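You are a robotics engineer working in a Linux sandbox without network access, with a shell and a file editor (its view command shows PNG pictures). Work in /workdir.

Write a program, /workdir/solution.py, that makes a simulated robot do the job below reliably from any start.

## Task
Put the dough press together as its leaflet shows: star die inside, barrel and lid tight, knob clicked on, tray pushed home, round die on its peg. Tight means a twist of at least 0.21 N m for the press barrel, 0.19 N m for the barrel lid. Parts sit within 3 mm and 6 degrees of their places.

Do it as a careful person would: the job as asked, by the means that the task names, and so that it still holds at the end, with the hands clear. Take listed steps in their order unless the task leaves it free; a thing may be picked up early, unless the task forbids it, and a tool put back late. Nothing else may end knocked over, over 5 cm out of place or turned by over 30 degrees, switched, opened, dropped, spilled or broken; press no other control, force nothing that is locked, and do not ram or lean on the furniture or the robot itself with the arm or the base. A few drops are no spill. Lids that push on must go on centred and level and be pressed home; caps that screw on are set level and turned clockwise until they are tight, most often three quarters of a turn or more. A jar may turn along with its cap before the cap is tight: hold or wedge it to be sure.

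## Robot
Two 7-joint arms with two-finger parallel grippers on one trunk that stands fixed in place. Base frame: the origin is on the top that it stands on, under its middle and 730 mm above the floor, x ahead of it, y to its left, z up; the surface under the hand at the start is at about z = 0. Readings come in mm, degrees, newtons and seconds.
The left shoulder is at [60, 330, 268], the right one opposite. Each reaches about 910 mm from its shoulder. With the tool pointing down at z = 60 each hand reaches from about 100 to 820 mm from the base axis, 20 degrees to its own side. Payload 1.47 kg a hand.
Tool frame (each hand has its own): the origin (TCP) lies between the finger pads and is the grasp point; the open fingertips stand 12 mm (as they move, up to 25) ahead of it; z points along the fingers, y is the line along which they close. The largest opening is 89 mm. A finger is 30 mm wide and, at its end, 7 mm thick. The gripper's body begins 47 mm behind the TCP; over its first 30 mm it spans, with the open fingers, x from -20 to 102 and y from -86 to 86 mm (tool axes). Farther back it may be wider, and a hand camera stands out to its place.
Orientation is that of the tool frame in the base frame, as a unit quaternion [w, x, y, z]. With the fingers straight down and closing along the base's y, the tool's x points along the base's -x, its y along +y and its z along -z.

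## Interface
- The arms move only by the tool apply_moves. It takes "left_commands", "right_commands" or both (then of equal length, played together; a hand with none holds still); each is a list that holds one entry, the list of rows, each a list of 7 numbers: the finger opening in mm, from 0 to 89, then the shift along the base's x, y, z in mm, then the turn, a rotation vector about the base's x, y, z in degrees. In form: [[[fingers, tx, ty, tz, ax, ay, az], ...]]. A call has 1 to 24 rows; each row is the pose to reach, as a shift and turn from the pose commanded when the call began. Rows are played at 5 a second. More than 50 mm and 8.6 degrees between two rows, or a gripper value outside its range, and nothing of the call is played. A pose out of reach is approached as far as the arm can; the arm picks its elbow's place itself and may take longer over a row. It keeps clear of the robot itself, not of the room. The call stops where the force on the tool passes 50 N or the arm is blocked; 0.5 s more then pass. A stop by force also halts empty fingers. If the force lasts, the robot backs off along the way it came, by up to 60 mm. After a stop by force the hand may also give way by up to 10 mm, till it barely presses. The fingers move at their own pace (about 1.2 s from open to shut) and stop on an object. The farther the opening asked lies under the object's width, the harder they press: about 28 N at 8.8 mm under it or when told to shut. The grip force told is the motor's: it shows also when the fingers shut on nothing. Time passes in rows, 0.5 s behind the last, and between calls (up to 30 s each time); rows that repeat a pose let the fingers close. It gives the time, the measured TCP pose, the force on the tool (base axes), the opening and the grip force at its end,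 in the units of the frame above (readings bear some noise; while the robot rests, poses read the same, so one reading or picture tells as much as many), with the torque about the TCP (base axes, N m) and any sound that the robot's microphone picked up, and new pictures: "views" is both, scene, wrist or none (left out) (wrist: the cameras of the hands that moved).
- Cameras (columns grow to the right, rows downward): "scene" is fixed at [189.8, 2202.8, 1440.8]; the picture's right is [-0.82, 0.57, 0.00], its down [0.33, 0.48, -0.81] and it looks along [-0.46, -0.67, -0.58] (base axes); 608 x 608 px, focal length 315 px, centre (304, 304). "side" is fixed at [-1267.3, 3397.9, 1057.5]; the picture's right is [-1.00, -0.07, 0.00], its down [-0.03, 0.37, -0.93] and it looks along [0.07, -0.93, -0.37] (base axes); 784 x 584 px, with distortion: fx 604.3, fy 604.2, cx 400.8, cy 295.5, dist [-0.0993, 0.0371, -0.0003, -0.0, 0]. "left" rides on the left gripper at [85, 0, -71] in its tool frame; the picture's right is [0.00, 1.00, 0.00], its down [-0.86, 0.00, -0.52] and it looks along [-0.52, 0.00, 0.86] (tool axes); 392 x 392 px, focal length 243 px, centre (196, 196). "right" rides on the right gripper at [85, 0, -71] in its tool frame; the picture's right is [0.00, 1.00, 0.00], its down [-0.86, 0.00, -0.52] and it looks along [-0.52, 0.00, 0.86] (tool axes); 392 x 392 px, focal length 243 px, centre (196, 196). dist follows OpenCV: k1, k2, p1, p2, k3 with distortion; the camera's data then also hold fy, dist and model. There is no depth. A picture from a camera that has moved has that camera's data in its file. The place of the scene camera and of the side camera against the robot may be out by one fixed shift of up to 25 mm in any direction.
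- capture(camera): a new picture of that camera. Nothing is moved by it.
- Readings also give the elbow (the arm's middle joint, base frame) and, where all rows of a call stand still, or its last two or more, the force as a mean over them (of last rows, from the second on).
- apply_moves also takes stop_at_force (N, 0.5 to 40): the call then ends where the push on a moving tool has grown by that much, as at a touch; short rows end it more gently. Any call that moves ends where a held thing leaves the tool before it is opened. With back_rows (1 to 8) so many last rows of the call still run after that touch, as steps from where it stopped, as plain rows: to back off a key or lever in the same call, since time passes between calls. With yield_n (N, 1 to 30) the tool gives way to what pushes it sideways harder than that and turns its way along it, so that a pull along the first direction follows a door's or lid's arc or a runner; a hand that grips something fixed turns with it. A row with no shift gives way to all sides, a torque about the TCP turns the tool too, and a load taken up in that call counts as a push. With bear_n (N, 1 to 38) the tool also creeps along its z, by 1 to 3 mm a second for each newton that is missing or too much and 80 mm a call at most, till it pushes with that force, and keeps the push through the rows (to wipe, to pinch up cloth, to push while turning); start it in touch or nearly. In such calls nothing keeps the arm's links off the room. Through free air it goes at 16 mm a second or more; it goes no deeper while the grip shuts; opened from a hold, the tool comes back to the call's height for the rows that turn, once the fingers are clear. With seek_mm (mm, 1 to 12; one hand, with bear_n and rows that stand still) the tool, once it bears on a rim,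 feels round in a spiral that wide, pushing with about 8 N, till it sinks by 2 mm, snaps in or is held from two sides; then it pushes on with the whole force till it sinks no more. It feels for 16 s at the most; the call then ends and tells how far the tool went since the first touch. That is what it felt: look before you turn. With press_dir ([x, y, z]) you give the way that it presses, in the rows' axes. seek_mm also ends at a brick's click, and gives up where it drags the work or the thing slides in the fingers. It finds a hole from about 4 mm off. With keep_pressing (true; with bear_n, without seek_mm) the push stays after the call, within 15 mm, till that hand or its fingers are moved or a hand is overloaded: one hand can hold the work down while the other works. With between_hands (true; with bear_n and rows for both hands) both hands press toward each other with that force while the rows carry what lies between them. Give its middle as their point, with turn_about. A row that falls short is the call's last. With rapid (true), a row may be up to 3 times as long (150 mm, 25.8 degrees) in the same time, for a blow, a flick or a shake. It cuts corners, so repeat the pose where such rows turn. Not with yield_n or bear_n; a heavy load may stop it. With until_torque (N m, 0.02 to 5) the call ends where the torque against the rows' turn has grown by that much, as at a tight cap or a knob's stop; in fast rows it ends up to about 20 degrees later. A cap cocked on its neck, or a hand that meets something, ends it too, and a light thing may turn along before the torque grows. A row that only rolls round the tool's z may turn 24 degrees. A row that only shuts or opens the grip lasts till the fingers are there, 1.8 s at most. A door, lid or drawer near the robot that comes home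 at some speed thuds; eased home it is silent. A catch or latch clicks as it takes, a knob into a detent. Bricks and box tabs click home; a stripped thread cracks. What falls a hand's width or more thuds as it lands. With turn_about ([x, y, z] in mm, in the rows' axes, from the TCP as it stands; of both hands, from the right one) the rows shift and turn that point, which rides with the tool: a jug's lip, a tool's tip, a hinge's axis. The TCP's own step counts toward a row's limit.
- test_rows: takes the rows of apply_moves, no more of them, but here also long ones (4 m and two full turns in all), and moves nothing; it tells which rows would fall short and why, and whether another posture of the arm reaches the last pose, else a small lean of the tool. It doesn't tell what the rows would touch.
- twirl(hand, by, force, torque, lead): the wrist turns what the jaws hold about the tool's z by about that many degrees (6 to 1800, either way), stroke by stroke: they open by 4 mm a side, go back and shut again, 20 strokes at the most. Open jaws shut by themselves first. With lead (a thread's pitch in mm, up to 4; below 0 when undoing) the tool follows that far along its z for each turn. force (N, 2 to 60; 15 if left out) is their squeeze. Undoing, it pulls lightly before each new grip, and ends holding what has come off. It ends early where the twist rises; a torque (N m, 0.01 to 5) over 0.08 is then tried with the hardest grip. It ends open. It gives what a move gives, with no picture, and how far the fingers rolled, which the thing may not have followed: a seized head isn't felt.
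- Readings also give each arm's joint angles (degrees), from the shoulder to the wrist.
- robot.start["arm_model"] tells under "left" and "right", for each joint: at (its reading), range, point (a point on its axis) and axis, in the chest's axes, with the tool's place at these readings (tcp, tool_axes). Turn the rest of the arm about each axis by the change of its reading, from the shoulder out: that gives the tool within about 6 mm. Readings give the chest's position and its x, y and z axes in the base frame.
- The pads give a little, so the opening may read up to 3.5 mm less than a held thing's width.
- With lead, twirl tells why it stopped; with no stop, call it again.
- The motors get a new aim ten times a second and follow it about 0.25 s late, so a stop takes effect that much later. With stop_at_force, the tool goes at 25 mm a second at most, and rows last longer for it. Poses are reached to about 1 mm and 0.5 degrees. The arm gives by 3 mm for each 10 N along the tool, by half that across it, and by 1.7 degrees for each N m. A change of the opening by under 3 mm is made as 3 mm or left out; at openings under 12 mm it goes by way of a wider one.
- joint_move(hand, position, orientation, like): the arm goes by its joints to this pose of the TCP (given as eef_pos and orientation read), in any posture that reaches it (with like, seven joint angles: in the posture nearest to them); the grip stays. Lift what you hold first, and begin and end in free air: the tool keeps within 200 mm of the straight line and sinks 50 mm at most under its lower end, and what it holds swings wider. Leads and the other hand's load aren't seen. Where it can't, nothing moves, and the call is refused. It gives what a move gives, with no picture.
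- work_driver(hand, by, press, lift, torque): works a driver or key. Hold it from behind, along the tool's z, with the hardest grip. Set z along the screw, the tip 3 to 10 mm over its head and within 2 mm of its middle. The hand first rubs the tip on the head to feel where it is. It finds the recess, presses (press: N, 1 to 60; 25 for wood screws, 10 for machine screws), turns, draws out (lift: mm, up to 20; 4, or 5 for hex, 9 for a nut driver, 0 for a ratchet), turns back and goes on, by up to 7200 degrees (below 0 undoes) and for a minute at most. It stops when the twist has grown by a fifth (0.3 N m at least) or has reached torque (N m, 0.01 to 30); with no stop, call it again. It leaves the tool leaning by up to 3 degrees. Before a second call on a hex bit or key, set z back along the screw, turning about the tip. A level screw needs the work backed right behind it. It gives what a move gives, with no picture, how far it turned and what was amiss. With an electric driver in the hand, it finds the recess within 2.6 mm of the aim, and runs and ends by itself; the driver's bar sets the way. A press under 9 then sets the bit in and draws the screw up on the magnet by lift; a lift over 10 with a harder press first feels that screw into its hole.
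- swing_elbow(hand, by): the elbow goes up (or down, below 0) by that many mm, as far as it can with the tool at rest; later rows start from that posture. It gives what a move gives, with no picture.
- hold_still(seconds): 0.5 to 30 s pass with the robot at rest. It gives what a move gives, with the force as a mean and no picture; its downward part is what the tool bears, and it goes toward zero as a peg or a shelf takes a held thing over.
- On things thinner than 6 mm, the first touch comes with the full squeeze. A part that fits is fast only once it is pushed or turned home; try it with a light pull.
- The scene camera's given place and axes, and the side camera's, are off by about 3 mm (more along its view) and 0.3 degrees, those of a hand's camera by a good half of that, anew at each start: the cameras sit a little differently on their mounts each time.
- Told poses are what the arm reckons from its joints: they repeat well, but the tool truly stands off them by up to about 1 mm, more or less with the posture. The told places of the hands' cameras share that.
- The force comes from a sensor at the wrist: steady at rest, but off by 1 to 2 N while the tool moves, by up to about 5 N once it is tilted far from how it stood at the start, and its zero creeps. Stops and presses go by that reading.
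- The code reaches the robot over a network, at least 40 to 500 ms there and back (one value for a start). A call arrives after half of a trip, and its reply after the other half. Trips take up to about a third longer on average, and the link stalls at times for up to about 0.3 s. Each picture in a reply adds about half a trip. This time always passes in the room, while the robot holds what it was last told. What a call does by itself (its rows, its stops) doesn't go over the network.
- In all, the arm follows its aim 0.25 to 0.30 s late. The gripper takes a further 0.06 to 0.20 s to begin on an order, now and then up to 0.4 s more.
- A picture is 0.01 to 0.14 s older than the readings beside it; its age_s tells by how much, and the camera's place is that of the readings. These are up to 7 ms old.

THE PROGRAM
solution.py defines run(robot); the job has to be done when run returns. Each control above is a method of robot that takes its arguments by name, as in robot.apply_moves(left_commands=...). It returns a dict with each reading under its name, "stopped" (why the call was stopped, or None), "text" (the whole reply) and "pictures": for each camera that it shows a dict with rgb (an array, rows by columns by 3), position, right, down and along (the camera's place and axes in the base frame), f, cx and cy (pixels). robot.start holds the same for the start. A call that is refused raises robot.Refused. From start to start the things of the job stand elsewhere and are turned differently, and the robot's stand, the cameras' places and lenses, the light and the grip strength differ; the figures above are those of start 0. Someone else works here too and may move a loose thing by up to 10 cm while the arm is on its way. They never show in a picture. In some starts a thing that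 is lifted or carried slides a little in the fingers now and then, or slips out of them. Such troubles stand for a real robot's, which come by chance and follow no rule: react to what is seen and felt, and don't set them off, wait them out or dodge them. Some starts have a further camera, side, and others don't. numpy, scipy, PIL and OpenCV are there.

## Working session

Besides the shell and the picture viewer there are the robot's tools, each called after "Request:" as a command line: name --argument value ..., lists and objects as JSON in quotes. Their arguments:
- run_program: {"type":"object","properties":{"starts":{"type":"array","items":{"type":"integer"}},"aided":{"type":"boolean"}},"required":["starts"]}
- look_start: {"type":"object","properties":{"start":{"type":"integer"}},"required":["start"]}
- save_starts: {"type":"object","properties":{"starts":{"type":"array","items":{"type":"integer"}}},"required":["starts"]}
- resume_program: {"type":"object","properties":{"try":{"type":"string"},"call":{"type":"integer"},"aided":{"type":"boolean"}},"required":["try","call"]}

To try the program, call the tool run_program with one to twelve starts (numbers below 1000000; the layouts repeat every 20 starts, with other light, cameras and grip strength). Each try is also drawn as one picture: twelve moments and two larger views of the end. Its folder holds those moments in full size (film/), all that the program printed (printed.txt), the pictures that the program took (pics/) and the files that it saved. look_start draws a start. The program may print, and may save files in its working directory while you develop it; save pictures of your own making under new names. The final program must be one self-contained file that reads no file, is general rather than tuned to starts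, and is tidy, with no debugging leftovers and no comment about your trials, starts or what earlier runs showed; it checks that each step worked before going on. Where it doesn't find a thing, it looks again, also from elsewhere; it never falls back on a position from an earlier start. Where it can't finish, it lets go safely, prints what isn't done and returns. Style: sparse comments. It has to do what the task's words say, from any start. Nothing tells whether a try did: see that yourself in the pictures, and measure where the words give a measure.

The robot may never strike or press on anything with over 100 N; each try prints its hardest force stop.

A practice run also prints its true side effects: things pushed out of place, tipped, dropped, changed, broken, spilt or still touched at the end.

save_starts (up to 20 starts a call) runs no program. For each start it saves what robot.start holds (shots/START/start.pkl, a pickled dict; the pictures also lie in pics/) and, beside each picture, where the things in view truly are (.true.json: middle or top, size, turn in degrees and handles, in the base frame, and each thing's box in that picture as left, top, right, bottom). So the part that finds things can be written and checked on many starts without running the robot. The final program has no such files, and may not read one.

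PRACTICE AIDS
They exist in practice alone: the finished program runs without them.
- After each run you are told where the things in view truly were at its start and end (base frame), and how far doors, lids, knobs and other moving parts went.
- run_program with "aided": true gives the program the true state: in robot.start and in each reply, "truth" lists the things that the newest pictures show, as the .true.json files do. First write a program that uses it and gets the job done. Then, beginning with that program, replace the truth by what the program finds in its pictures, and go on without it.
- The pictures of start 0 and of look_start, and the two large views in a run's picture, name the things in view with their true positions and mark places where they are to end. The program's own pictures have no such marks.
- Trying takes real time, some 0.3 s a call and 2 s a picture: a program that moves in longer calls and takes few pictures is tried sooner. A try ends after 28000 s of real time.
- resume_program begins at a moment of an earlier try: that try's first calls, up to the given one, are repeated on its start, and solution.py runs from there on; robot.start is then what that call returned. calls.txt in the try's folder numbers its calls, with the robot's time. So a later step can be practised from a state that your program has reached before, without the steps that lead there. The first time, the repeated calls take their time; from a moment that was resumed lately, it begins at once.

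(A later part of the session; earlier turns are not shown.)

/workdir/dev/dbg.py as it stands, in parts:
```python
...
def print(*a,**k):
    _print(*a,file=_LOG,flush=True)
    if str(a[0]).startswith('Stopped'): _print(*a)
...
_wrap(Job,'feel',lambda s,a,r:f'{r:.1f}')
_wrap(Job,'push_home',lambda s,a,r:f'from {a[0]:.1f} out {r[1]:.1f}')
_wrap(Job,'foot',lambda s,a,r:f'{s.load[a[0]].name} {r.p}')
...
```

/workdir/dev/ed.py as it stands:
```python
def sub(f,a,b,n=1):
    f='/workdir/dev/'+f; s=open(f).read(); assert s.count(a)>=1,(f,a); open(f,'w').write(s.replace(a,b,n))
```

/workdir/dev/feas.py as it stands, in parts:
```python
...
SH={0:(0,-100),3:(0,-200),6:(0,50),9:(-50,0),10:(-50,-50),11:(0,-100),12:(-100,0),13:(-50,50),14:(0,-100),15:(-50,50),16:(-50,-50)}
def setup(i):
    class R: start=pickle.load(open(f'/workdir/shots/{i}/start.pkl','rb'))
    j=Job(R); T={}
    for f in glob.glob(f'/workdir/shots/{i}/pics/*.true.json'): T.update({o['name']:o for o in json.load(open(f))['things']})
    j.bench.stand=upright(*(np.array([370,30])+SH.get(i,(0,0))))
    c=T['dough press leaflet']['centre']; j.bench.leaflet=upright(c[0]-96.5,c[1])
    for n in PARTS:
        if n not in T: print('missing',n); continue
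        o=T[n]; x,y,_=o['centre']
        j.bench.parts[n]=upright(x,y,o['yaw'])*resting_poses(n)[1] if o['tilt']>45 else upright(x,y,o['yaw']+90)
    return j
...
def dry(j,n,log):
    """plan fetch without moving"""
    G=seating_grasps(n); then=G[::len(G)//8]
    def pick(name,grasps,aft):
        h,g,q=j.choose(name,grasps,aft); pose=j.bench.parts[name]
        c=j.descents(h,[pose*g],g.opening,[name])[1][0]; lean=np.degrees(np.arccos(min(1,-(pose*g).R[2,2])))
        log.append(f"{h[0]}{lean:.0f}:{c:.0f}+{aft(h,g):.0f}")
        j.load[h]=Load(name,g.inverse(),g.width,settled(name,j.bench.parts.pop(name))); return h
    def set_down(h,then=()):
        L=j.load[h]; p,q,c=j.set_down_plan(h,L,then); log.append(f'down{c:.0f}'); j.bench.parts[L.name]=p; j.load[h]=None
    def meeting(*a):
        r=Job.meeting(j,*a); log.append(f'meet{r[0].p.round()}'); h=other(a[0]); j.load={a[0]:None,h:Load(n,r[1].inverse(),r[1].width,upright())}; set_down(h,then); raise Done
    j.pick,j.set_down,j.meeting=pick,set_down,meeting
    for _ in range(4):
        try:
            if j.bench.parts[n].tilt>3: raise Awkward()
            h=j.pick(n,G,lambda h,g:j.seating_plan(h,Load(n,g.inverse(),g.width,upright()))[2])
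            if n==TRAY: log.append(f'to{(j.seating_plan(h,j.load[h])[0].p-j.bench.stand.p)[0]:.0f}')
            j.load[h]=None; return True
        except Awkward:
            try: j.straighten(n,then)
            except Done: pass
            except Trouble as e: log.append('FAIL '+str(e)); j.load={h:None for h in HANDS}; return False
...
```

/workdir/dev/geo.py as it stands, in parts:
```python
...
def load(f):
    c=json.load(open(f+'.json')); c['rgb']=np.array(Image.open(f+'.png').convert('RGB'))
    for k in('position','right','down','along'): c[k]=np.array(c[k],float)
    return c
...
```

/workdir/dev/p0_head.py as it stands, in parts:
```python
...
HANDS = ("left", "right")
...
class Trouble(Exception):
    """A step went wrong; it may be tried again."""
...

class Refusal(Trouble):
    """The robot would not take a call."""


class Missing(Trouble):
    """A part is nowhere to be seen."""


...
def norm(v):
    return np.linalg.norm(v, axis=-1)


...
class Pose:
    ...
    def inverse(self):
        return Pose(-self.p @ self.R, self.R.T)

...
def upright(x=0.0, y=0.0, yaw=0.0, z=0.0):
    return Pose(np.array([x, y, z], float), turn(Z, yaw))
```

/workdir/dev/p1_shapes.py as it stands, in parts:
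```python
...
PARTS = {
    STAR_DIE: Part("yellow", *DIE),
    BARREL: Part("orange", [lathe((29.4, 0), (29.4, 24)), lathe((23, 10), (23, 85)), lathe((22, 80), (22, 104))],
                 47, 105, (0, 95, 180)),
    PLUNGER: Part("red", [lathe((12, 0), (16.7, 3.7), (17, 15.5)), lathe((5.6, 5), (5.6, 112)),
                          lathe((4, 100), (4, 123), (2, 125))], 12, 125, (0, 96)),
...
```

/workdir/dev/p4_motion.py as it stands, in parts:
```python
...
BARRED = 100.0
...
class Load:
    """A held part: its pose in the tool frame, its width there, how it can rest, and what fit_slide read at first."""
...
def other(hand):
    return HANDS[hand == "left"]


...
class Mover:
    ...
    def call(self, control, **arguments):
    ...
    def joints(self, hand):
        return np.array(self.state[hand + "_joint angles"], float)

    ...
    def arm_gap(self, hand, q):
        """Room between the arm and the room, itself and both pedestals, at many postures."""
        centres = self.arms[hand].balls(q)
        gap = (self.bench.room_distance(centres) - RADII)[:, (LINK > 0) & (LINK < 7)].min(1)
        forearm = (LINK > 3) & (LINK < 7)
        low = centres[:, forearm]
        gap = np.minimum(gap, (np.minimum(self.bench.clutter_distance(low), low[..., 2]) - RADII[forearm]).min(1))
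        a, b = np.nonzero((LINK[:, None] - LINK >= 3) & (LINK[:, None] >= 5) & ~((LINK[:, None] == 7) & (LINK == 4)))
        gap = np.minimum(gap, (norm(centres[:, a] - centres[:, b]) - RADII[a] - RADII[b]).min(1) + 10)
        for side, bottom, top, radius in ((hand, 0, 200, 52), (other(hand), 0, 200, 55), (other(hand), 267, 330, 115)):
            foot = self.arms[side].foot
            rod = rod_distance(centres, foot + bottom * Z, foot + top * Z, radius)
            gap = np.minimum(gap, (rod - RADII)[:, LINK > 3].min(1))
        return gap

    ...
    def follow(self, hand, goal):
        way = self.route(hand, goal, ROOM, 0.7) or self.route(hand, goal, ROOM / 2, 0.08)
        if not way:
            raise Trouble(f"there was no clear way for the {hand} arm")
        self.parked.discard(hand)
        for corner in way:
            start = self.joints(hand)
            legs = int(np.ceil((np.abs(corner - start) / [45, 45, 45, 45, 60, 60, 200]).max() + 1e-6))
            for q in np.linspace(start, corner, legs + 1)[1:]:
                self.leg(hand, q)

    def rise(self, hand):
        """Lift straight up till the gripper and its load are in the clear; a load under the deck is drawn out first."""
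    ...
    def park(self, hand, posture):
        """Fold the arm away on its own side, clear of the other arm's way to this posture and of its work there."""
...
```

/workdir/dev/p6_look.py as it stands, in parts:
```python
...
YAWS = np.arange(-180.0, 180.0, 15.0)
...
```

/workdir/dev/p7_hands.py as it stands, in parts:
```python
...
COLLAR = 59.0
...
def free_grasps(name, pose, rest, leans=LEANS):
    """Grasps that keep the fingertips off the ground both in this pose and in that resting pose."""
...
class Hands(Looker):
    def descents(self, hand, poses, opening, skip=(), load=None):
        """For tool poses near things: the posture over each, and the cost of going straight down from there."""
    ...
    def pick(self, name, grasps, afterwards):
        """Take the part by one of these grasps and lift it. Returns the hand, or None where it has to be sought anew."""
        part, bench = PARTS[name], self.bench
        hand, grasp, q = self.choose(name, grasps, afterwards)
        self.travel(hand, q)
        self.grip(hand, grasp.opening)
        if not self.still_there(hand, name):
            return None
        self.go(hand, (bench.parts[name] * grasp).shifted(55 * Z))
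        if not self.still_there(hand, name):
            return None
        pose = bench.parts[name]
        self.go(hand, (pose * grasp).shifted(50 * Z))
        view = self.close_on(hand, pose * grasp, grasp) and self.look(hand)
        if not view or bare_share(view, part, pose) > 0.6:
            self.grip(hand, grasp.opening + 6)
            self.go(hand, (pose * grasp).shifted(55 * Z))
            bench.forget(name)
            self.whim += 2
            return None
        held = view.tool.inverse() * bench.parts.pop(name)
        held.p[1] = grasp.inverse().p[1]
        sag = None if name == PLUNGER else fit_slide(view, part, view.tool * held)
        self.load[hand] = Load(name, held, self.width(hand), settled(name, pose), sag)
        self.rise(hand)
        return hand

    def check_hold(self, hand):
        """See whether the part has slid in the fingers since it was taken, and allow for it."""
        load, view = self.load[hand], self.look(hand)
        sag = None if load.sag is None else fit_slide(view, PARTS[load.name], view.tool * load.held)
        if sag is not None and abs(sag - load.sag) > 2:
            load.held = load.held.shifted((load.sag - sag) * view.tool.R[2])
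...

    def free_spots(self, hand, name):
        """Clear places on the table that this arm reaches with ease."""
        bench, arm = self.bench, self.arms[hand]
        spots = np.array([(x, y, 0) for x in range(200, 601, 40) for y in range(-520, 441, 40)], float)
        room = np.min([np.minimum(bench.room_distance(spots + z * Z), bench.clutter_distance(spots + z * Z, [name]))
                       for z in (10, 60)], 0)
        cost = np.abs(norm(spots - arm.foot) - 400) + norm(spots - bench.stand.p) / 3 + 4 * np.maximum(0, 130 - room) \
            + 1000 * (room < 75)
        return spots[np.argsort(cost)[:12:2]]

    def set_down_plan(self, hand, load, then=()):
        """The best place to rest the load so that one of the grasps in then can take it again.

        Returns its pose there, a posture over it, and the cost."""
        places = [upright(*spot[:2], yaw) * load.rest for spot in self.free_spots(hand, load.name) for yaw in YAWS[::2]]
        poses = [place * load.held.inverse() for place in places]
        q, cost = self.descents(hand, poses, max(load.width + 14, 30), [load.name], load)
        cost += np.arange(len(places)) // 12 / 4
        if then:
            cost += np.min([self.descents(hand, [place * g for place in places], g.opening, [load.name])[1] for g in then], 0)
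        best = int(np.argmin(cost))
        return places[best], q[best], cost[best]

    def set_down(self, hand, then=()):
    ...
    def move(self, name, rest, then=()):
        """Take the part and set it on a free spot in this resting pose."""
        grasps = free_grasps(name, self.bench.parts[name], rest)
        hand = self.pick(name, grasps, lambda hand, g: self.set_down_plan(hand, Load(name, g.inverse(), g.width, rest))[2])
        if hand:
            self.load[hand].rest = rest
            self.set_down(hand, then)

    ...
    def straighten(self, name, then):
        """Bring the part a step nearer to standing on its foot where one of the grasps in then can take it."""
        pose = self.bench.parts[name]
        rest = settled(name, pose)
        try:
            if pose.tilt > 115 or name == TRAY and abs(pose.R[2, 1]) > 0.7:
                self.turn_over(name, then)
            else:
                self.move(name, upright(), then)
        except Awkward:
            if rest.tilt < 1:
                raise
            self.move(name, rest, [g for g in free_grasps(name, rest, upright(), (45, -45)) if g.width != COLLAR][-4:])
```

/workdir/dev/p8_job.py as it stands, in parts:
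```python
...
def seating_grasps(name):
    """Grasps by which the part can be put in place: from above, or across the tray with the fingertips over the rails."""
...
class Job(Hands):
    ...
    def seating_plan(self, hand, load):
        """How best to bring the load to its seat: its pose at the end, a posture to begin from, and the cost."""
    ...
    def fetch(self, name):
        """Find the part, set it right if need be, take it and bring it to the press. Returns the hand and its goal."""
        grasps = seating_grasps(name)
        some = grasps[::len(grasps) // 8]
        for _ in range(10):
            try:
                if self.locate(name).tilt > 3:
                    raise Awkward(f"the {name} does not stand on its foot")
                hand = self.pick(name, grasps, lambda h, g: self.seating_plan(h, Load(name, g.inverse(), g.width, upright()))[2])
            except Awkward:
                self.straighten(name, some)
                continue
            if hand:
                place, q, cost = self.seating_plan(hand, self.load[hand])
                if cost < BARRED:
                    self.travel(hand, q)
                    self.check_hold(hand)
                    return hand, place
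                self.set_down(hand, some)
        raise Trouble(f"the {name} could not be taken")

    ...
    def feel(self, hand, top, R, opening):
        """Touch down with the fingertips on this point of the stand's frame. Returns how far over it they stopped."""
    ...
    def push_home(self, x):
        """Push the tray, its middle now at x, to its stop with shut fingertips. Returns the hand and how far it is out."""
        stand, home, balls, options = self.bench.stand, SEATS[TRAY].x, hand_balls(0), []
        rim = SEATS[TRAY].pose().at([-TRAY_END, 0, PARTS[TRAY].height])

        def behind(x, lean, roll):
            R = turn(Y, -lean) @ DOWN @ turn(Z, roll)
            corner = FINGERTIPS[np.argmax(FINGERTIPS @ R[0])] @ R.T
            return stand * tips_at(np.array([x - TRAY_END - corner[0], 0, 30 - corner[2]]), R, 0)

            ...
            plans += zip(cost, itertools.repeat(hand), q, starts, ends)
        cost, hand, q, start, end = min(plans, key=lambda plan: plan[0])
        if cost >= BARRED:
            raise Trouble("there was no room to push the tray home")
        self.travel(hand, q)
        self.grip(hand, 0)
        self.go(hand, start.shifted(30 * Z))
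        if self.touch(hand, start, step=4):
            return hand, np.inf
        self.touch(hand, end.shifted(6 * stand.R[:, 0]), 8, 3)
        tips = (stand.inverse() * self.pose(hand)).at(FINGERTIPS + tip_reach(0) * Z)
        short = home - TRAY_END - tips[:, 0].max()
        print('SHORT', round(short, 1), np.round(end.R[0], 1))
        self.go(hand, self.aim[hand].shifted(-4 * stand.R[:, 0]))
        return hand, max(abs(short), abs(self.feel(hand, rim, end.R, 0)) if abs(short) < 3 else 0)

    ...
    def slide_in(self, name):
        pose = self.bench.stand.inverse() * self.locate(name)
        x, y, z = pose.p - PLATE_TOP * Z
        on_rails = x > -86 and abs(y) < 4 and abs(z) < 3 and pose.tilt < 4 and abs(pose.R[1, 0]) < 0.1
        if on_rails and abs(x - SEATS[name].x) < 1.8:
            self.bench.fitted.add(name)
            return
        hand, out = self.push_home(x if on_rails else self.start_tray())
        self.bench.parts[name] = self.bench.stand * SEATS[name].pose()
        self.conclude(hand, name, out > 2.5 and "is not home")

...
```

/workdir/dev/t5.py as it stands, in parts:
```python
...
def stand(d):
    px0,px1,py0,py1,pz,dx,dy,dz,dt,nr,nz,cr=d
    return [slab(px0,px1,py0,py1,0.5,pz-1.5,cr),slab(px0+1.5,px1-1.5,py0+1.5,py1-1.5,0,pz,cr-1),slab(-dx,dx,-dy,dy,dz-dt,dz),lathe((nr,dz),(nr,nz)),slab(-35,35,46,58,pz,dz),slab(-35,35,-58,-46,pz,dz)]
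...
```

```bash
cd /workdir/dev; export OMP_NUM_THREADS=1; python3 - <<'E'
from ed import sub
sub('p4_motion.py','(other(hand), 267, 330, 115)','(other(hand), 267, 330, 150)')
sub('p0_head.py','''class Refusal(Trouble):
    """The robot would not take a call."""
''','''class Refusal(Trouble):
    """The robot would not take a call."""


class Blocked(Trouble):
    """An arm has no clear way."""
''')
sub('p4_motion.py','raise Trouble(f"there was no clear way','raise Blocked(f"there was no clear way')
sub('p4_motion.py','''        self.rise(hand)
        self.park(other(hand), posture)
        self.follow(hand, posture)
''','''        self.rise(hand)
        try:
            self.park(other(hand), posture)
        except Blocked:
            self.park(hand, self.joints(other(hand)))
            self.park(other(hand), posture)
        self.follow(hand, posture)
''')
sub('p7_hands.py','''    def free_spots(self, hand, name):
        """Clear places on the table that this arm reaches with ease."""
        bench, arm = self.bench, self.arms[hand]
''','''    def free_spots(self, hands, name):
        """Clear places on the table that these arms reach with ease."""
        bench = self.bench
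''')
sub('p7_hands.py','''        cost = np.abs(norm(spots - arm.foot) - 400) + norm(spots - bench.stand.p) / 3 + 4 * np.maximum(0, 130 - room) \\
            + 1000 * (room < 75)
''','''        cost = np.max([np.abs(norm(spots - self.arms[hand].foot) - 400) for hand in hands], 0) \\
            + norm(spots - bench.stand.p) / 3 + 4 * np.maximum(0, 130 - room) + 1000 * (room < 75)
''')
sub('p7_hands.py','''        """The best place to rest the load so that one of the grasps in then can take it again.

        Returns its pose there, a posture over it, and the cost."""
        places = [upright(*spot[:2], yaw) * load.rest for spot in self.free_spots(hand, load.name) for yaw in YAWS[::2]]
''','''        """The best place to rest the load so that one of the (hand, grasp) pairs in then can take it again.

        Returns its pose there, a posture over it, and the cost."""
        then = [pair for pair in then if pair[0] == hand] or then
        spots = self.free_spots({hand, *(h for h, _ in then)}, load.name)
        places = [upright(*spot[:2], yaw) * load.rest for spot in spots for yaw in YAWS[::2]]
''')
sub('p7_hands.py','''np.min([self.descents(hand, [place * g for place in places], g.opening, [load.name])[1] for g in then], 0)''',
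 '''np.min([self.descents(h, [place * g for place in places], g.opening, [load.name])[1] for h, g in then], 0)''')
sub('p7_hands.py','''        grasps = free_grasps(name, self.bench.parts[name], rest)
        hand = self.pick(name, grasps, lambda hand, g: self.set_down_plan(hand, Load(name, g.inverse(), g.width, rest))[2])
        if hand:
''','''        def afterwards(hand, grasp):
            return self.set_down_plan(hand, Load(name, grasp.inverse(), grasp.width, rest))[2] + 8 * (hand not in dict(then))

        hand = self.pick(name, free_grasps(name, self.bench.parts[name], rest), afterwards)
        if hand:
''')
sub('p7_hands.py','''where one of the grasps in then can take it."""
        pose = self.bench.parts[name]
        rest = settled''','''where one of the pairs in then can take it."""
        pose = self.bench.parts[name]
        rest = settled''')
sub('p7_hands.py','''            self.move(name, rest, [g for g in free_grasps(name, rest, upright(), (45, -45)) if g.width != COLLAR][-4:])
''','''            righting = [grasp for grasp in free_grasps(name, rest, upright(), (45, -45)) if grasp.width != COLLAR]
            self.move(name, rest, list(itertools.product(HANDS, righting[-4:])))
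''')
sub('p8_job.py','''        grasps = seating_grasps(name)
        some = grasps[::len(grasps) // 8]
        for _ in range(10):
''','''        def seating(hand, grasp):
            return self.seating_plan(hand, Load(name, grasp.inverse(), grasp.width, upright()))[2]

        def uses():
            return [pair for pair in itertools.product(HANDS, grasps[::len(grasps) // 8]) if seating(*pair) < BARRED]

        grasps = seating_grasps(name)
        for _ in range(8):
''')
sub('p8_job.py','''hand = self.pick(name, grasps, lambda h, g: self.seating_plan(h, Load(name, g.inverse(), g.width, upright()))[2])''','hand = self.pick(name, grasps, seating)')
sub('p8_job.py','self.straighten(name, some)','self.straighten(name, uses())')
sub('p8_job.py','self.set_down(hand, some)','self.set_down(hand, uses())')
sub('p8_job.py','''Returns the hand and how far it is out."""''','''Returns the hand and whether it is home."""''')
sub('p8_job.py','return hand, np.inf','return hand, False')
sub('p8_job.py','''        print('SHORT', round(short, 1), np.round(end.R[0], 1))
''','')
sub('p8_job.py','return hand, max(abs(short), abs(self.feel(hand, rim, end.R, 0)) if abs(short) < 3 else 0)','return hand, -4 < short < 2.8 and abs(self.feel(hand, rim, end.R, 0)) < 2.5')
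sub('p8_job.py','''        hand, out = self.push_home(''','''        hand, home = self.push_home(''')
sub('p8_job.py','out > 2.5 and "is not home"','not home and "is not home"')
sub('dbg.py',"f'from {a[0]:.1f} out {r[1]:.1f}'","f'from {a[0]:.1f} {r[1]}'")
sub('feas.py',"G=seating_grasps(n); then=G[::len(G)//8]","""G=seating_grasps(n)
    uses=lambda:[(h,g) for h in HANDS for g in G[::len(G)//8] if j.seating_plan(h,Load(n,g.inverse(),g.width,upright()))[2]<BARRED]""")
sub('feas.py',"set_down(h,then); raise Done","set_down(h,uses()); raise Done")
sub('feas.py',"j.straighten(n,then)","j.straighten(n,uses())")
sub('feas.py',"""        if n not in T: print('missing',n); continue
""","""        if n not in T: T[n]=EXTRA(i)[n]
""")
sub('feas.py',"def setup(i):","""def EXTRA(i):
    for f in glob.glob(f'/workdir/runs/*_start{i}/shots.pkl')[::-1]:
        T={}
        for s in pickle.load(open(f,'rb'))[:14]:
            for o in s.get('truth') or []: T.setdefault(o['name'],o)
        if all(n in T for n in PARTS): return T
    return {n:dict(centre=(500,350,0),yaw=0,tilt=0) for n in PARTS}
def setup(i):""")
E
cd ..; ./build.sh; cd dev; (python3 feas.py 16 12 13 15 1 17 0 2 3 4 > /tmp/f1.txt 2>&1 &  python3 feas.py 5 6 7 8 9 10 11 14 18 19 > /tmp/f2.txt 2>&1; wait); cat /tmp/f1.txt /tmp/f2.txt | cut -c1-260
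```

```text
1841 solution.py
16 die r0:1+0 | barr r19:3+1 down4 r46:2+1 down2 r0:0+0 | plun l0:0+0 | lid r0:1+4 | knob r30:4+1 down1 r0:0+0 | tray l30:11+1 down1 l10:0+13 to-75 | die l0:1+12 31s
12 die l15:5+1 down2 l0:0+1 | barr r50:3+2 down2 r0:1+0 | plun r0:1+0 | lid l0:2+4 | knob l15:15+1 down2 l0:1+1 | tray l30:9+1 down5 l10:2+22 to-75 | die r30:1+1 down2 r0:0+9 27s
13 die r0:1+0 | barr l45:1+1 down2 l0:0+0 | plun l0:0+0 | lid l30:4+1 down1 l0:1+4 | knob l0:1+0 | tray r0:3+3 to-55 | die r0:8+7 16s
15 die l0:2+0 | barr r46:1+3 down4 r0:2+0 | plun r0:3+0 | lid l0:1+4 | knob r0:0+0 | tray l20:11+12 to-72 | die r0:5+7 11s
1 die r0:4+0 | barr r46:2+3 down3 r0:0+0 | plun l30:1+1 down1 l0:0+0 | lid r0:1+4 | knob l0:0+0 | tray l0:1+4 to-55 | die r0:2+7 24s
17 die l0:6+0 | barr r15:2+1 down3 r45:1+3 down3 r0:0+0 | plun l0:0+0 | lid r0:3+4 | knob l0:0+0 | tray r0:7+3 to-55 | die l0:2+10 13s
0 die l0:1+0 | barr r50:6+2 down2 r0:0+1 | plun l0:16+0 | lid l0:1+4 | knob r0:2+1 | tray l10:1+2 to-46 | die r0:6+7 9s
2 die r0:0+0 | barr l50:6+1 down2 l0:0+0 | plun l0:0+0 | lid r0:1+4 | knob l0:5+0 | tray l20:4+6 to-61 | die r0:1+7 8s
3 die r0:1+1 | barr r45:1+1 down2 r0:0+1 | plun l0:0+0 | lid l0:2+4 | knob r45:1+1 down1 r0:0+1 | tray r30:3+1 down1 r10:0+17 to-75 | die r0:3+9 20s
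4 die r0:0+0 | barr l0:1+1 down2 l45:1+2 down3 l0:1+0 | plun l0:0+0 | lid l0:2+4 | knob l0:7+0 | tray l30:7+9 to-49 | die r0:8+7 19s
5 die r0:0+0 | barr r46:12+3 down3 r0:0+0 | plun r0:0+0 | lid l0:0+4 | knob l0:0+0 | tray r10:3+3 to-58 | die l0:3+10 12s
6 die r0:1+0 | barr r45:1+3 down4 r0:2+0 | plun l0:0+0 | lid l0:2+4 | knob l0:1+0 | tray r30:3+2 to-22 | die l0:1+10 11s
7 die l0:1+0 | barr r45:3+1 down1 r0:0+0 | plun r0:0+0 | lid r0:0+4 | knob l0:2+0 | tray r10:7+3 to-58 | die l0:1+10 10s
8 die r0:1+0 | barr l46:8+1 down3 l0:0+0 | plun l56:1+1 down1 l0:0+0 | lid l0:2+4 | knob r45:1+1 down3 r0:0+0 | tray l10:1+5 to-58 | die l0:3+10 31s
9 die l0:0+0 | barr r45:5+3 down4 r0:1+1 | plun l0:0+0 | lid l0:5+4 | knob r45:1+2 down3 r0:2+1 | tray l30:4+1 down2 l10:0+14 to-75 | die r30:5+1 down2 r0:1+7 27s
10 die r0:1+0 | barr r15:7+2 down7 r46:3+1 down2 r0:1+0 | plun r0:0+0 | lid r0:3+4 | knob r45:1+1 down2 r0:1+0 | tray l10:2+23 to-78 | die l0:1+12 22s
11 die r0:0+0 | barr r30:3+1 down3 r46:2+1 down2 r0:1+0 | plun r0:1+0 | lid r0:0+4 | knob r0:0+0 | tray l20:1+2 to-25 | die r0:1+8 17s
14 die r30:2+1 down2 r0:1+1 | barr r46:3+1 down2 r0:0+1 | plun l0:0+0 | lid l0:2+4 | knob r45:1+1 down1 r0:0+1 | tray l30:6+3 to-22 | die r30:2+1 down1 r0:0+7 24s
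18 die r0:4+0 | barr r45:1+3 down4 r0:2+0 | plun l0:0+0 | lid l30:4+1 down1 l0:0+4 | knob r0:0+0 | tray r10:1+6 to-58 | die r0:2+7 16s
19 die r0:0+0 | barr l46:12+2 down3 l0:1+0 | plun l0:0+0 | lid l0:0+4 | knob r0:3+0 | tray r0:4+3 to-67 | die r30:4+1 down1 r0:0+7 14s
```

Request:
run_program --starts '[12,16,3,4,5,6,7,8,9,13,14,15]' --aided true

```text
start 12: the program ran to its end; ended at 1149 s after 674 calls; force stops 0; side effects: none; picture: runs/019_start12/film.png
truly, at the start (base frame, mm): plunger middle [332.0, 283.0, 63.0], turned 14.0 degrees; catch tray middle [183.0, 392.0, 13.0], turned -2.0 degrees; press barrel middle [206.0, -333.0, 27.0], turned -50.0 degrees; barrel lid middle [359.0, 114.0, 10.0], turned -62.0 degrees; dough press leaflet middle [524.0, 10.0, 133.0], turned -90.0 degrees; caddy handle middle [360.0, 530.0, 67.0], turned -90.0 degrees; dye pot middle [260.0, 520.0, 29.0], turned -90.0 degrees; pot lid middle [160.0, 520.0, 11.0], turned -90.0 degrees; dye pot middle [260.0, 620.0, 29.0], turned -90.0 degrees
truly, at the end (base frame, mm): plunger middle [270.0, 30.0, 159.0], turned -45.0 degrees; catch tray middle [248.0, 30.0, 25.0], turned 89.0 degrees; round die middle [239.0, -74.0, 18.0], turned -161.0 degrees; press barrel middle [270.0, 30.0, 127.0], turned -160.0 degrees; barrel lid middle [270.0, 30.0, 176.0], turned -118.0 degrees

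start 16: the program ran to its end; ended at 722 s after 381 calls; force stops 0; side effects: none; picture: runs/019_start16/film.png
truly, at the start (base frame, mm): star die middle [359.0, 107.0, 6.0], turned -49.0 degrees; plunger middle [189.0, -27.0, 63.0], turned -113.0 degrees; catch tray middle [96.0, 174.0, 13.0], turned -38.0 degrees; round die middle [323.0, -231.0, 6.0], turned 5.0 degrees; press barrel middle [256.0, -419.0, 27.0], turned -70.0 degrees; barrel lid middle [359.0, 217.0, 10.0], turned -73.0 degrees; palm knob middle [91.0, -118.0, 15.0], turned -162.0 degrees; dough press leaflet middle [574.0, -40.0, 133.0], turned -90.0 degrees
truly, at the end (base frame, mm): star die middle [320.0, -21.0, 90.0], turned -67.0 degrees; plunger middle [320.0, -21.0, 159.0], turned -81.0 degrees; catch tray middle [298.0, -21.0, 25.0], turned -90.0 degrees; round die middle [290.0, -125.0, 18.0], turned 25.0 degrees; press barrel middle [320.0, -20.0, 127.0], turned 155.0 degrees; barrel lid middle [320.0, -20.0, 176.0], turned -53.0 degrees; palm knob middle [320.0, -21.0, 224.0], turned -104.0 degrees

start 3: the program ran to its end; ended at 650 s after 362 calls; force stops 0; side effects: none; picture: runs/019_start3/film.png
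truly, at the start (base frame, mm): star die middle [320.0, 165.0, 6.0], turned 169.0 degrees; plunger middle [396.0, 80.0, 63.0], turned -175.0 degrees; catch tray middle [178.0, -199.0, 13.0], turned -34.0 degrees; round die middle [324.0, -15.0, 6.0], turned 162.0 degrees; press barrel middle [210.0, -549.0, 27.0], turned 18.0 degrees; barrel lid middle [415.0, -31.0, 10.0], turned -5.0 degrees; palm knob middle [260.0, -377.0, 15.0], turned -123.0 degrees; dough press leaflet middle [586.0, -180.0, 133.0], turned -92.0 degrees; caddy handle middle [460.0, 330.0, 67.0], turned -90.0 degrees; dye pot middle [360.0, 320.0, 29.0], turned -90.0 degrees
truly, at the end (base frame, mm): star die middle [370.0, -170.0, 90.0], turned 134.0 degrees; plunger middle [369.0, -170.0, 159.0], turned -171.0 degrees; catch tray middle [178.0, -199.0, 13.0], turned -34.0 degrees; round die middle [324.0, -15.0, 6.0], turned 162.0 degrees; press barrel middle [370.0, -170.0, 127.0], turned -145.0 degrees; barrel lid middle [463.0, -149.0, 10.0], turned 123.0 degrees; palm knob middle [260.0, -377.0, 15.0], turned -123.0 degrees
Stopped, as there was no way to take the barrel lid. Not fitted: barrel lid, palm knob, catch tray, round die.

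start 4: the program ran to its end; ended at 639 s after 327 calls; force stops 0; side effects: none; picture: runs/019_start4/film.png
truly, at the start (base frame, mm): star die middle [419.0, 213.0, 6.0], turned 40.0 degrees; plunger middle [481.0, -8.0, 63.0], turned 49.0 degrees; catch tray middle [200.0, 274.0, 13.0], turned 147.0 degrees; round die middle [488.0, -160.0, 6.0], turned 86.0 degrees; press barrel middle [349.0, -278.0, 27.0], turned 178.0 degrees; barrel lid middle [242.0, -133.0, 10.0], turned -85.0 degrees; dough press leaflet middle [624.0, 10.0, 133.0], turned -90.0 degrees; caddy handle middle [460.0, 530.0, 67.0], turned -90.0 degrees; dye pot middle [360.0, 520.0, 29.0], turned -90.0 degrees; pot lid middle [260.0, 520.0, 11.0], turned -90.0 degrees
truly, at the end (base frame, mm): star die middle [370.0, 29.0, 90.0], turned 30.0 degrees; plunger middle [370.0, 30.0, 159.0], turned 48.0 degrees; catch tray middle [348.0, 29.0, 25.0], turned -90.0 degrees; round die middle [340.0, -74.0, 18.0], turned -136.0 degrees; press barrel middle [370.0, 30.0, 127.0], turned 177.0 degrees; barrel lid middle [370.0, 30.0, 176.0], turned -48.0 degrees; palm knob middle [370.0, 30.0, 224.0], turned -94.0 degrees

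start 5: the program ran to its end; ended at 692 s after 320 calls; force stops 0; side effects: none; picture: runs/019_start5/film.png
truly, at the start (base frame, mm): star die middle [225.0, 19.0, 6.0], turned -96.0 degrees; plunger middle [473.0, 113.0, 63.0], turned -163.0 degrees; catch tray middle [176.0, 142.0, 13.0], turned -157.0 degrees; round die middle [144.0, -96.0, 6.0], turned 8.0 degrees; press barrel middle [362.0, -248.0, 27.0], turned -161.0 degrees; barrel lid middle [477.0, 354.0, 10.0], turned -132.0 degrees; palm knob middle [221.0, -100.0, 15.0], turned 10.0 degrees; dough press leaflet middle [624.0, 10.0, 133.0], turned -90.0 degrees
truly, at the end (base frame, mm): star die middle [370.0, 30.0, 90.0], turned -98.0 degrees; plunger middle [370.0, 29.0, 159.0], turned -139.0 degrees; catch tray middle [348.0, 29.0, 25.0], turned 90.0 degrees; round die middle [340.0, -76.0, 18.0], turned 95.0 degrees; press barrel middle [370.0, 30.0, 127.0], turned 105.0 degrees; barrel lid middle [370.0, 30.0, 176.0], turned -174.0 degrees; palm knob middle [370.0, 29.0, 224.0], turned 11.0 degrees

start 6: the program ran to its end; ended at 856 s after 412 calls; force stops 0; side effects: none; picture: runs/019_start6/film.png
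truly, at the start (base frame, mm): star die middle [356.0, 218.0, 6.0], turned 54.0 degrees; plunger middle [467.0, 50.0, 63.0], turned -32.0 degrees; catch tray middle [535.0, 373.0, 13.0], turned 110.0 degrees; round die middle [299.0, -194.0, 6.0], turned -34.0 degrees; press barrel middle [398.0, -329.0, 27.0], turned 29.0 degrees; barrel lid middle [378.0, 382.0, 10.0], turned 69.0 degrees; palm knob middle [365.0, -118.0, 15.0], turned 38.0 degrees; dough press leaflet middle [621.0, 62.0, 133.0], turned -88.0 degrees; caddy handle middle [460.0, 580.0, 67.0], turned -90.0 degrees; dye pot middle [360.0, 570.0, 29.0], turned -90.0 degrees
truly, at the end (base frame, mm): star die middle [370.0, 80.0, 90.0], turned 12.0 degrees; plunger middle [370.0, 80.0, 159.0], turned -54.0 degrees; catch tray middle [348.0, 80.0, 25.0], turned 90.0 degrees; round die middle [341.0, -24.0, 18.0], turned -99.0 degrees; press barrel middle [370.0, 80.0, 127.0], turned 63.0 degrees; barrel lid middle [370.0, 80.0, 176.0], turned 26.0 degrees; palm knob middle [370.0, 80.0, 224.0], turned 23.0 degrees

start 7: the program ran to its end; ended at 624 s after 301 calls; force stops 0; side effects: none; picture: runs/019_start7/film.png
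truly, at the start (base frame, mm): star die middle [470.0, 263.0, 6.0], turned -170.0 degrees; plunger middle [483.0, 128.0, 63.0], turned 11.0 degrees; catch tray middle [227.0, 237.0, 13.0], turned -81.0 degrees; round die middle [287.0, -186.0, 6.0], turned 134.0 degrees; press barrel middle [411.0, -242.0, 27.0], turned 126.0 degrees; barrel lid middle [214.0, 51.0, 10.0], turned 8.0 degrees; palm knob middle [480.0, -125.0, 15.0], turned -79.0 degrees; dough press leaflet middle [624.0, 10.0, 133.0], turned -90.0 degrees; caddy handle middle [460.0, 530.0, 67.0], turned -90.0 degrees; dye pot middle [360.0, 520.0, 29.0], turned -90.0 degrees
truly, at the end (base frame, mm): star die middle [370.0, 30.0, 90.0], turned -180.0 degrees; plunger middle [369.0, 30.0, 159.0], turned -26.0 degrees; catch tray middle [348.0, 29.0, 25.0], turned 90.0 degrees; round die middle [340.0, -75.0, 18.0], turned 73.0 degrees; press barrel middle [370.0, 30.0, 127.0], turned -104.0 degrees; barrel lid middle [370.0, 30.0, 176.0], turned -36.0 degrees; palm knob middle [369.0, 30.0, 224.0], turned -46.0 degrees

start 8: the program ran to its end; ended at 729 s after 364 calls; force stops 0; side effects: none; picture: runs/019_start8/film.png
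truly, at the start (base frame, mm): star die middle [294.0, 181.0, 6.0], turned 106.0 degrees; plunger middle [189.0, 386.0, 63.0], turned -159.0 degrees; catch tray middle [356.0, 356.0, 13.0], turned -106.0 degrees; press barrel middle [382.0, -243.0, 27.0], turned 174.0 degrees; barrel lid middle [604.0, 262.0, 10.0], turned 163.0 degrees; dough press leaflet middle [569.0, -51.0, 133.0], turned -90.0 degrees; caddy handle middle [460.0, 530.0, 67.0], turned -90.0 degrees; dye pot middle [360.0, 520.0, 29.0], turned -90.0 degrees
truly, at the end (base frame, mm): plunger middle [370.0, 30.0, 159.0], turned -177.0 degrees; catch tray middle [348.0, 29.0, 25.0], turned 90.0 degrees; round die middle [341.0, -75.0, 18.0], turned 127.0 degrees; press barrel middle [370.0, 30.0, 127.0], turned 27.0 degrees; barrel lid middle [370.0, 30.0, 176.0], turned 107.0 degrees; palm knob middle [370.0, 30.0, 224.0], turned -21.0 degrees

start 9: the program ran to its end; ended at 740 s after 377 calls; force stops 0; side effects: none; picture: runs/019_start9/film.png
truly, at the start (base frame, mm): star die middle [399.0, 177.0, 6.0], turned 110.0 degrees; plunger middle [468.0, 300.0, 63.0], turned -57.0 degrees; catch tray middle [192.0, 194.0, 13.0], turned -37.0 degrees; press barrel middle [348.0, -325.0, 27.0], turned -69.0 degrees; barrel lid middle [135.0, -26.0, 10.0], turned -168.0 degrees; dough press leaflet middle [568.0, -8.0, 133.0], turned -92.0 degrees
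truly, at the end (base frame, mm): plunger middle [320.0, 30.0, 159.0], turned -62.0 degrees; catch tray middle [298.0, 30.0, 25.0], turned -90.0 degrees; round die middle [291.0, -74.0, 18.0], turned -15.0 degrees; press barrel middle [320.0, 30.0, 127.0], turned 135.0 degrees; barrel lid middle [320.0, 30.0, 176.0], turned -171.0 degrees; palm knob middle [320.0, 30.0, 224.0], turned 143.0 degrees

start 13: the program ran to its end; ended at 817 s after 346 calls; force stops 0; side effects: none; picture: runs/019_start13/film.png
truly, at the start (base frame, mm): star die middle [353.0, 249.0, 6.0], turned 170.0 degrees; plunger middle [428.0, -3.0, 63.0], turned 12.0 degrees; catch tray middle [115.0, 109.0, 13.0], turned 69.0 degrees; round die middle [421.0, 133.0, 6.0], turned -34.0 degrees; press barrel middle [361.0, -287.0, 27.0], turned 80.0 degrees; barrel lid middle [175.0, 231.0, 10.0], turned -35.0 degrees; palm knob middle [374.0, -103.0, 15.0], turned 178.0 degrees; dough press leaflet middle [574.0, 60.0, 133.0], turned -90.0 degrees
truly, at the end (base frame, mm): star die middle [320.0, 80.0, 90.0], turned -171.0 degrees; plunger middle [320.0, 80.0, 159.0], turned -8.0 degrees; catch tray middle [298.0, 80.0, 25.0], turned -90.0 degrees; round die middle [290.0, -24.0, 18.0], turned 96.0 degrees; press barrel middle [320.0, 80.0, 127.0], turned 150.0 degrees; barrel lid middle [320.0, 80.0, 176.0], turned -143.0 degrees; palm knob middle [320.0, 80.0, 224.0], turned 159.0 degrees

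start 14: the program ran to its end; ended at 1255 s after 715 calls; force stops 0; side effects: none; picture: runs/019_start14/film.png
truly, at the start (base frame, mm): star die middle [244.0, -221.0, 6.0], turned 48.0 degrees; plunger middle [393.0, 121.0, 63.0], turned 127.0 degrees; catch tray middle [188.0, 257.0, 13.0], turned 165.0 degrees; press barrel middle [377.0, -359.0, 27.0], turned 128.0 degrees; barrel lid middle [452.0, 24.0, 10.0], turned 90.0 degrees; palm knob middle [205.0, -417.0, 15.0], turned 81.0 degrees; dough press leaflet middle [626.0, -94.0, 133.0], turned -90.0 degrees
truly, at the end (base frame, mm): plunger middle [370.0, -70.0, 159.0], turned 136.0 degrees; catch tray middle [349.0, -74.0, 29.0], turned 90.0 degrees; round die middle [340.0, -176.0, 18.0], turned -133.0 degrees; press barrel middle [370.0, -70.0, 127.0], turned -85.0 degrees; barrel lid middle [370.0, -70.0, 176.0], turned 49.0 degrees; palm knob middle [370.0, -70.0, 224.0], turned 125.0 degrees

start 15: the program ran to its end; ended at 848 s after 408 calls; force stops 0; side effects: none; picture: runs/019_start15/film.png
truly, at the start (base frame, mm): star die middle [386.0, 375.0, 6.0], turned 175.0 degrees; plunger middle [114.0, 73.0, 63.0], turned -64.0 degrees; catch tray middle [213.0, 254.0, 13.0], turned -135.0 degrees; round die middle [146.0, -45.0, 6.0], turned 47.0 degrees; press barrel middle [355.0, -209.0, 27.0], turned 16.0 degrees; barrel lid middle [389.0, 214.0, 10.0], turned 136.0 degrees; palm knob middle [405.0, -110.0, 15.0], turned -47.0 degrees; dough press leaflet middle [571.0, 117.0, 133.0], turned -88.0 degrees; caddy handle middle [410.0, 580.0, 67.0], turned -90.0 degrees
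truly, at the end (base frame, mm): star die middle [320.0, 80.0, 90.0], turned 113.0 degrees; plunger middle [320.0, 80.0, 159.0], turned -99.0 degrees; catch tray middle [298.0, 81.0, 25.0], turned 90.0 degrees; round die middle [290.0, -24.0, 18.0], turned -54.0 degrees; press barrel middle [320.0, 80.0, 127.0], turned 143.0 degrees; barrel lid middle [320.0, 80.0, 176.0], turned 148.0 degrees; palm knob middle [320.0, 80.0, 224.0], turned -47.0 degrees
```

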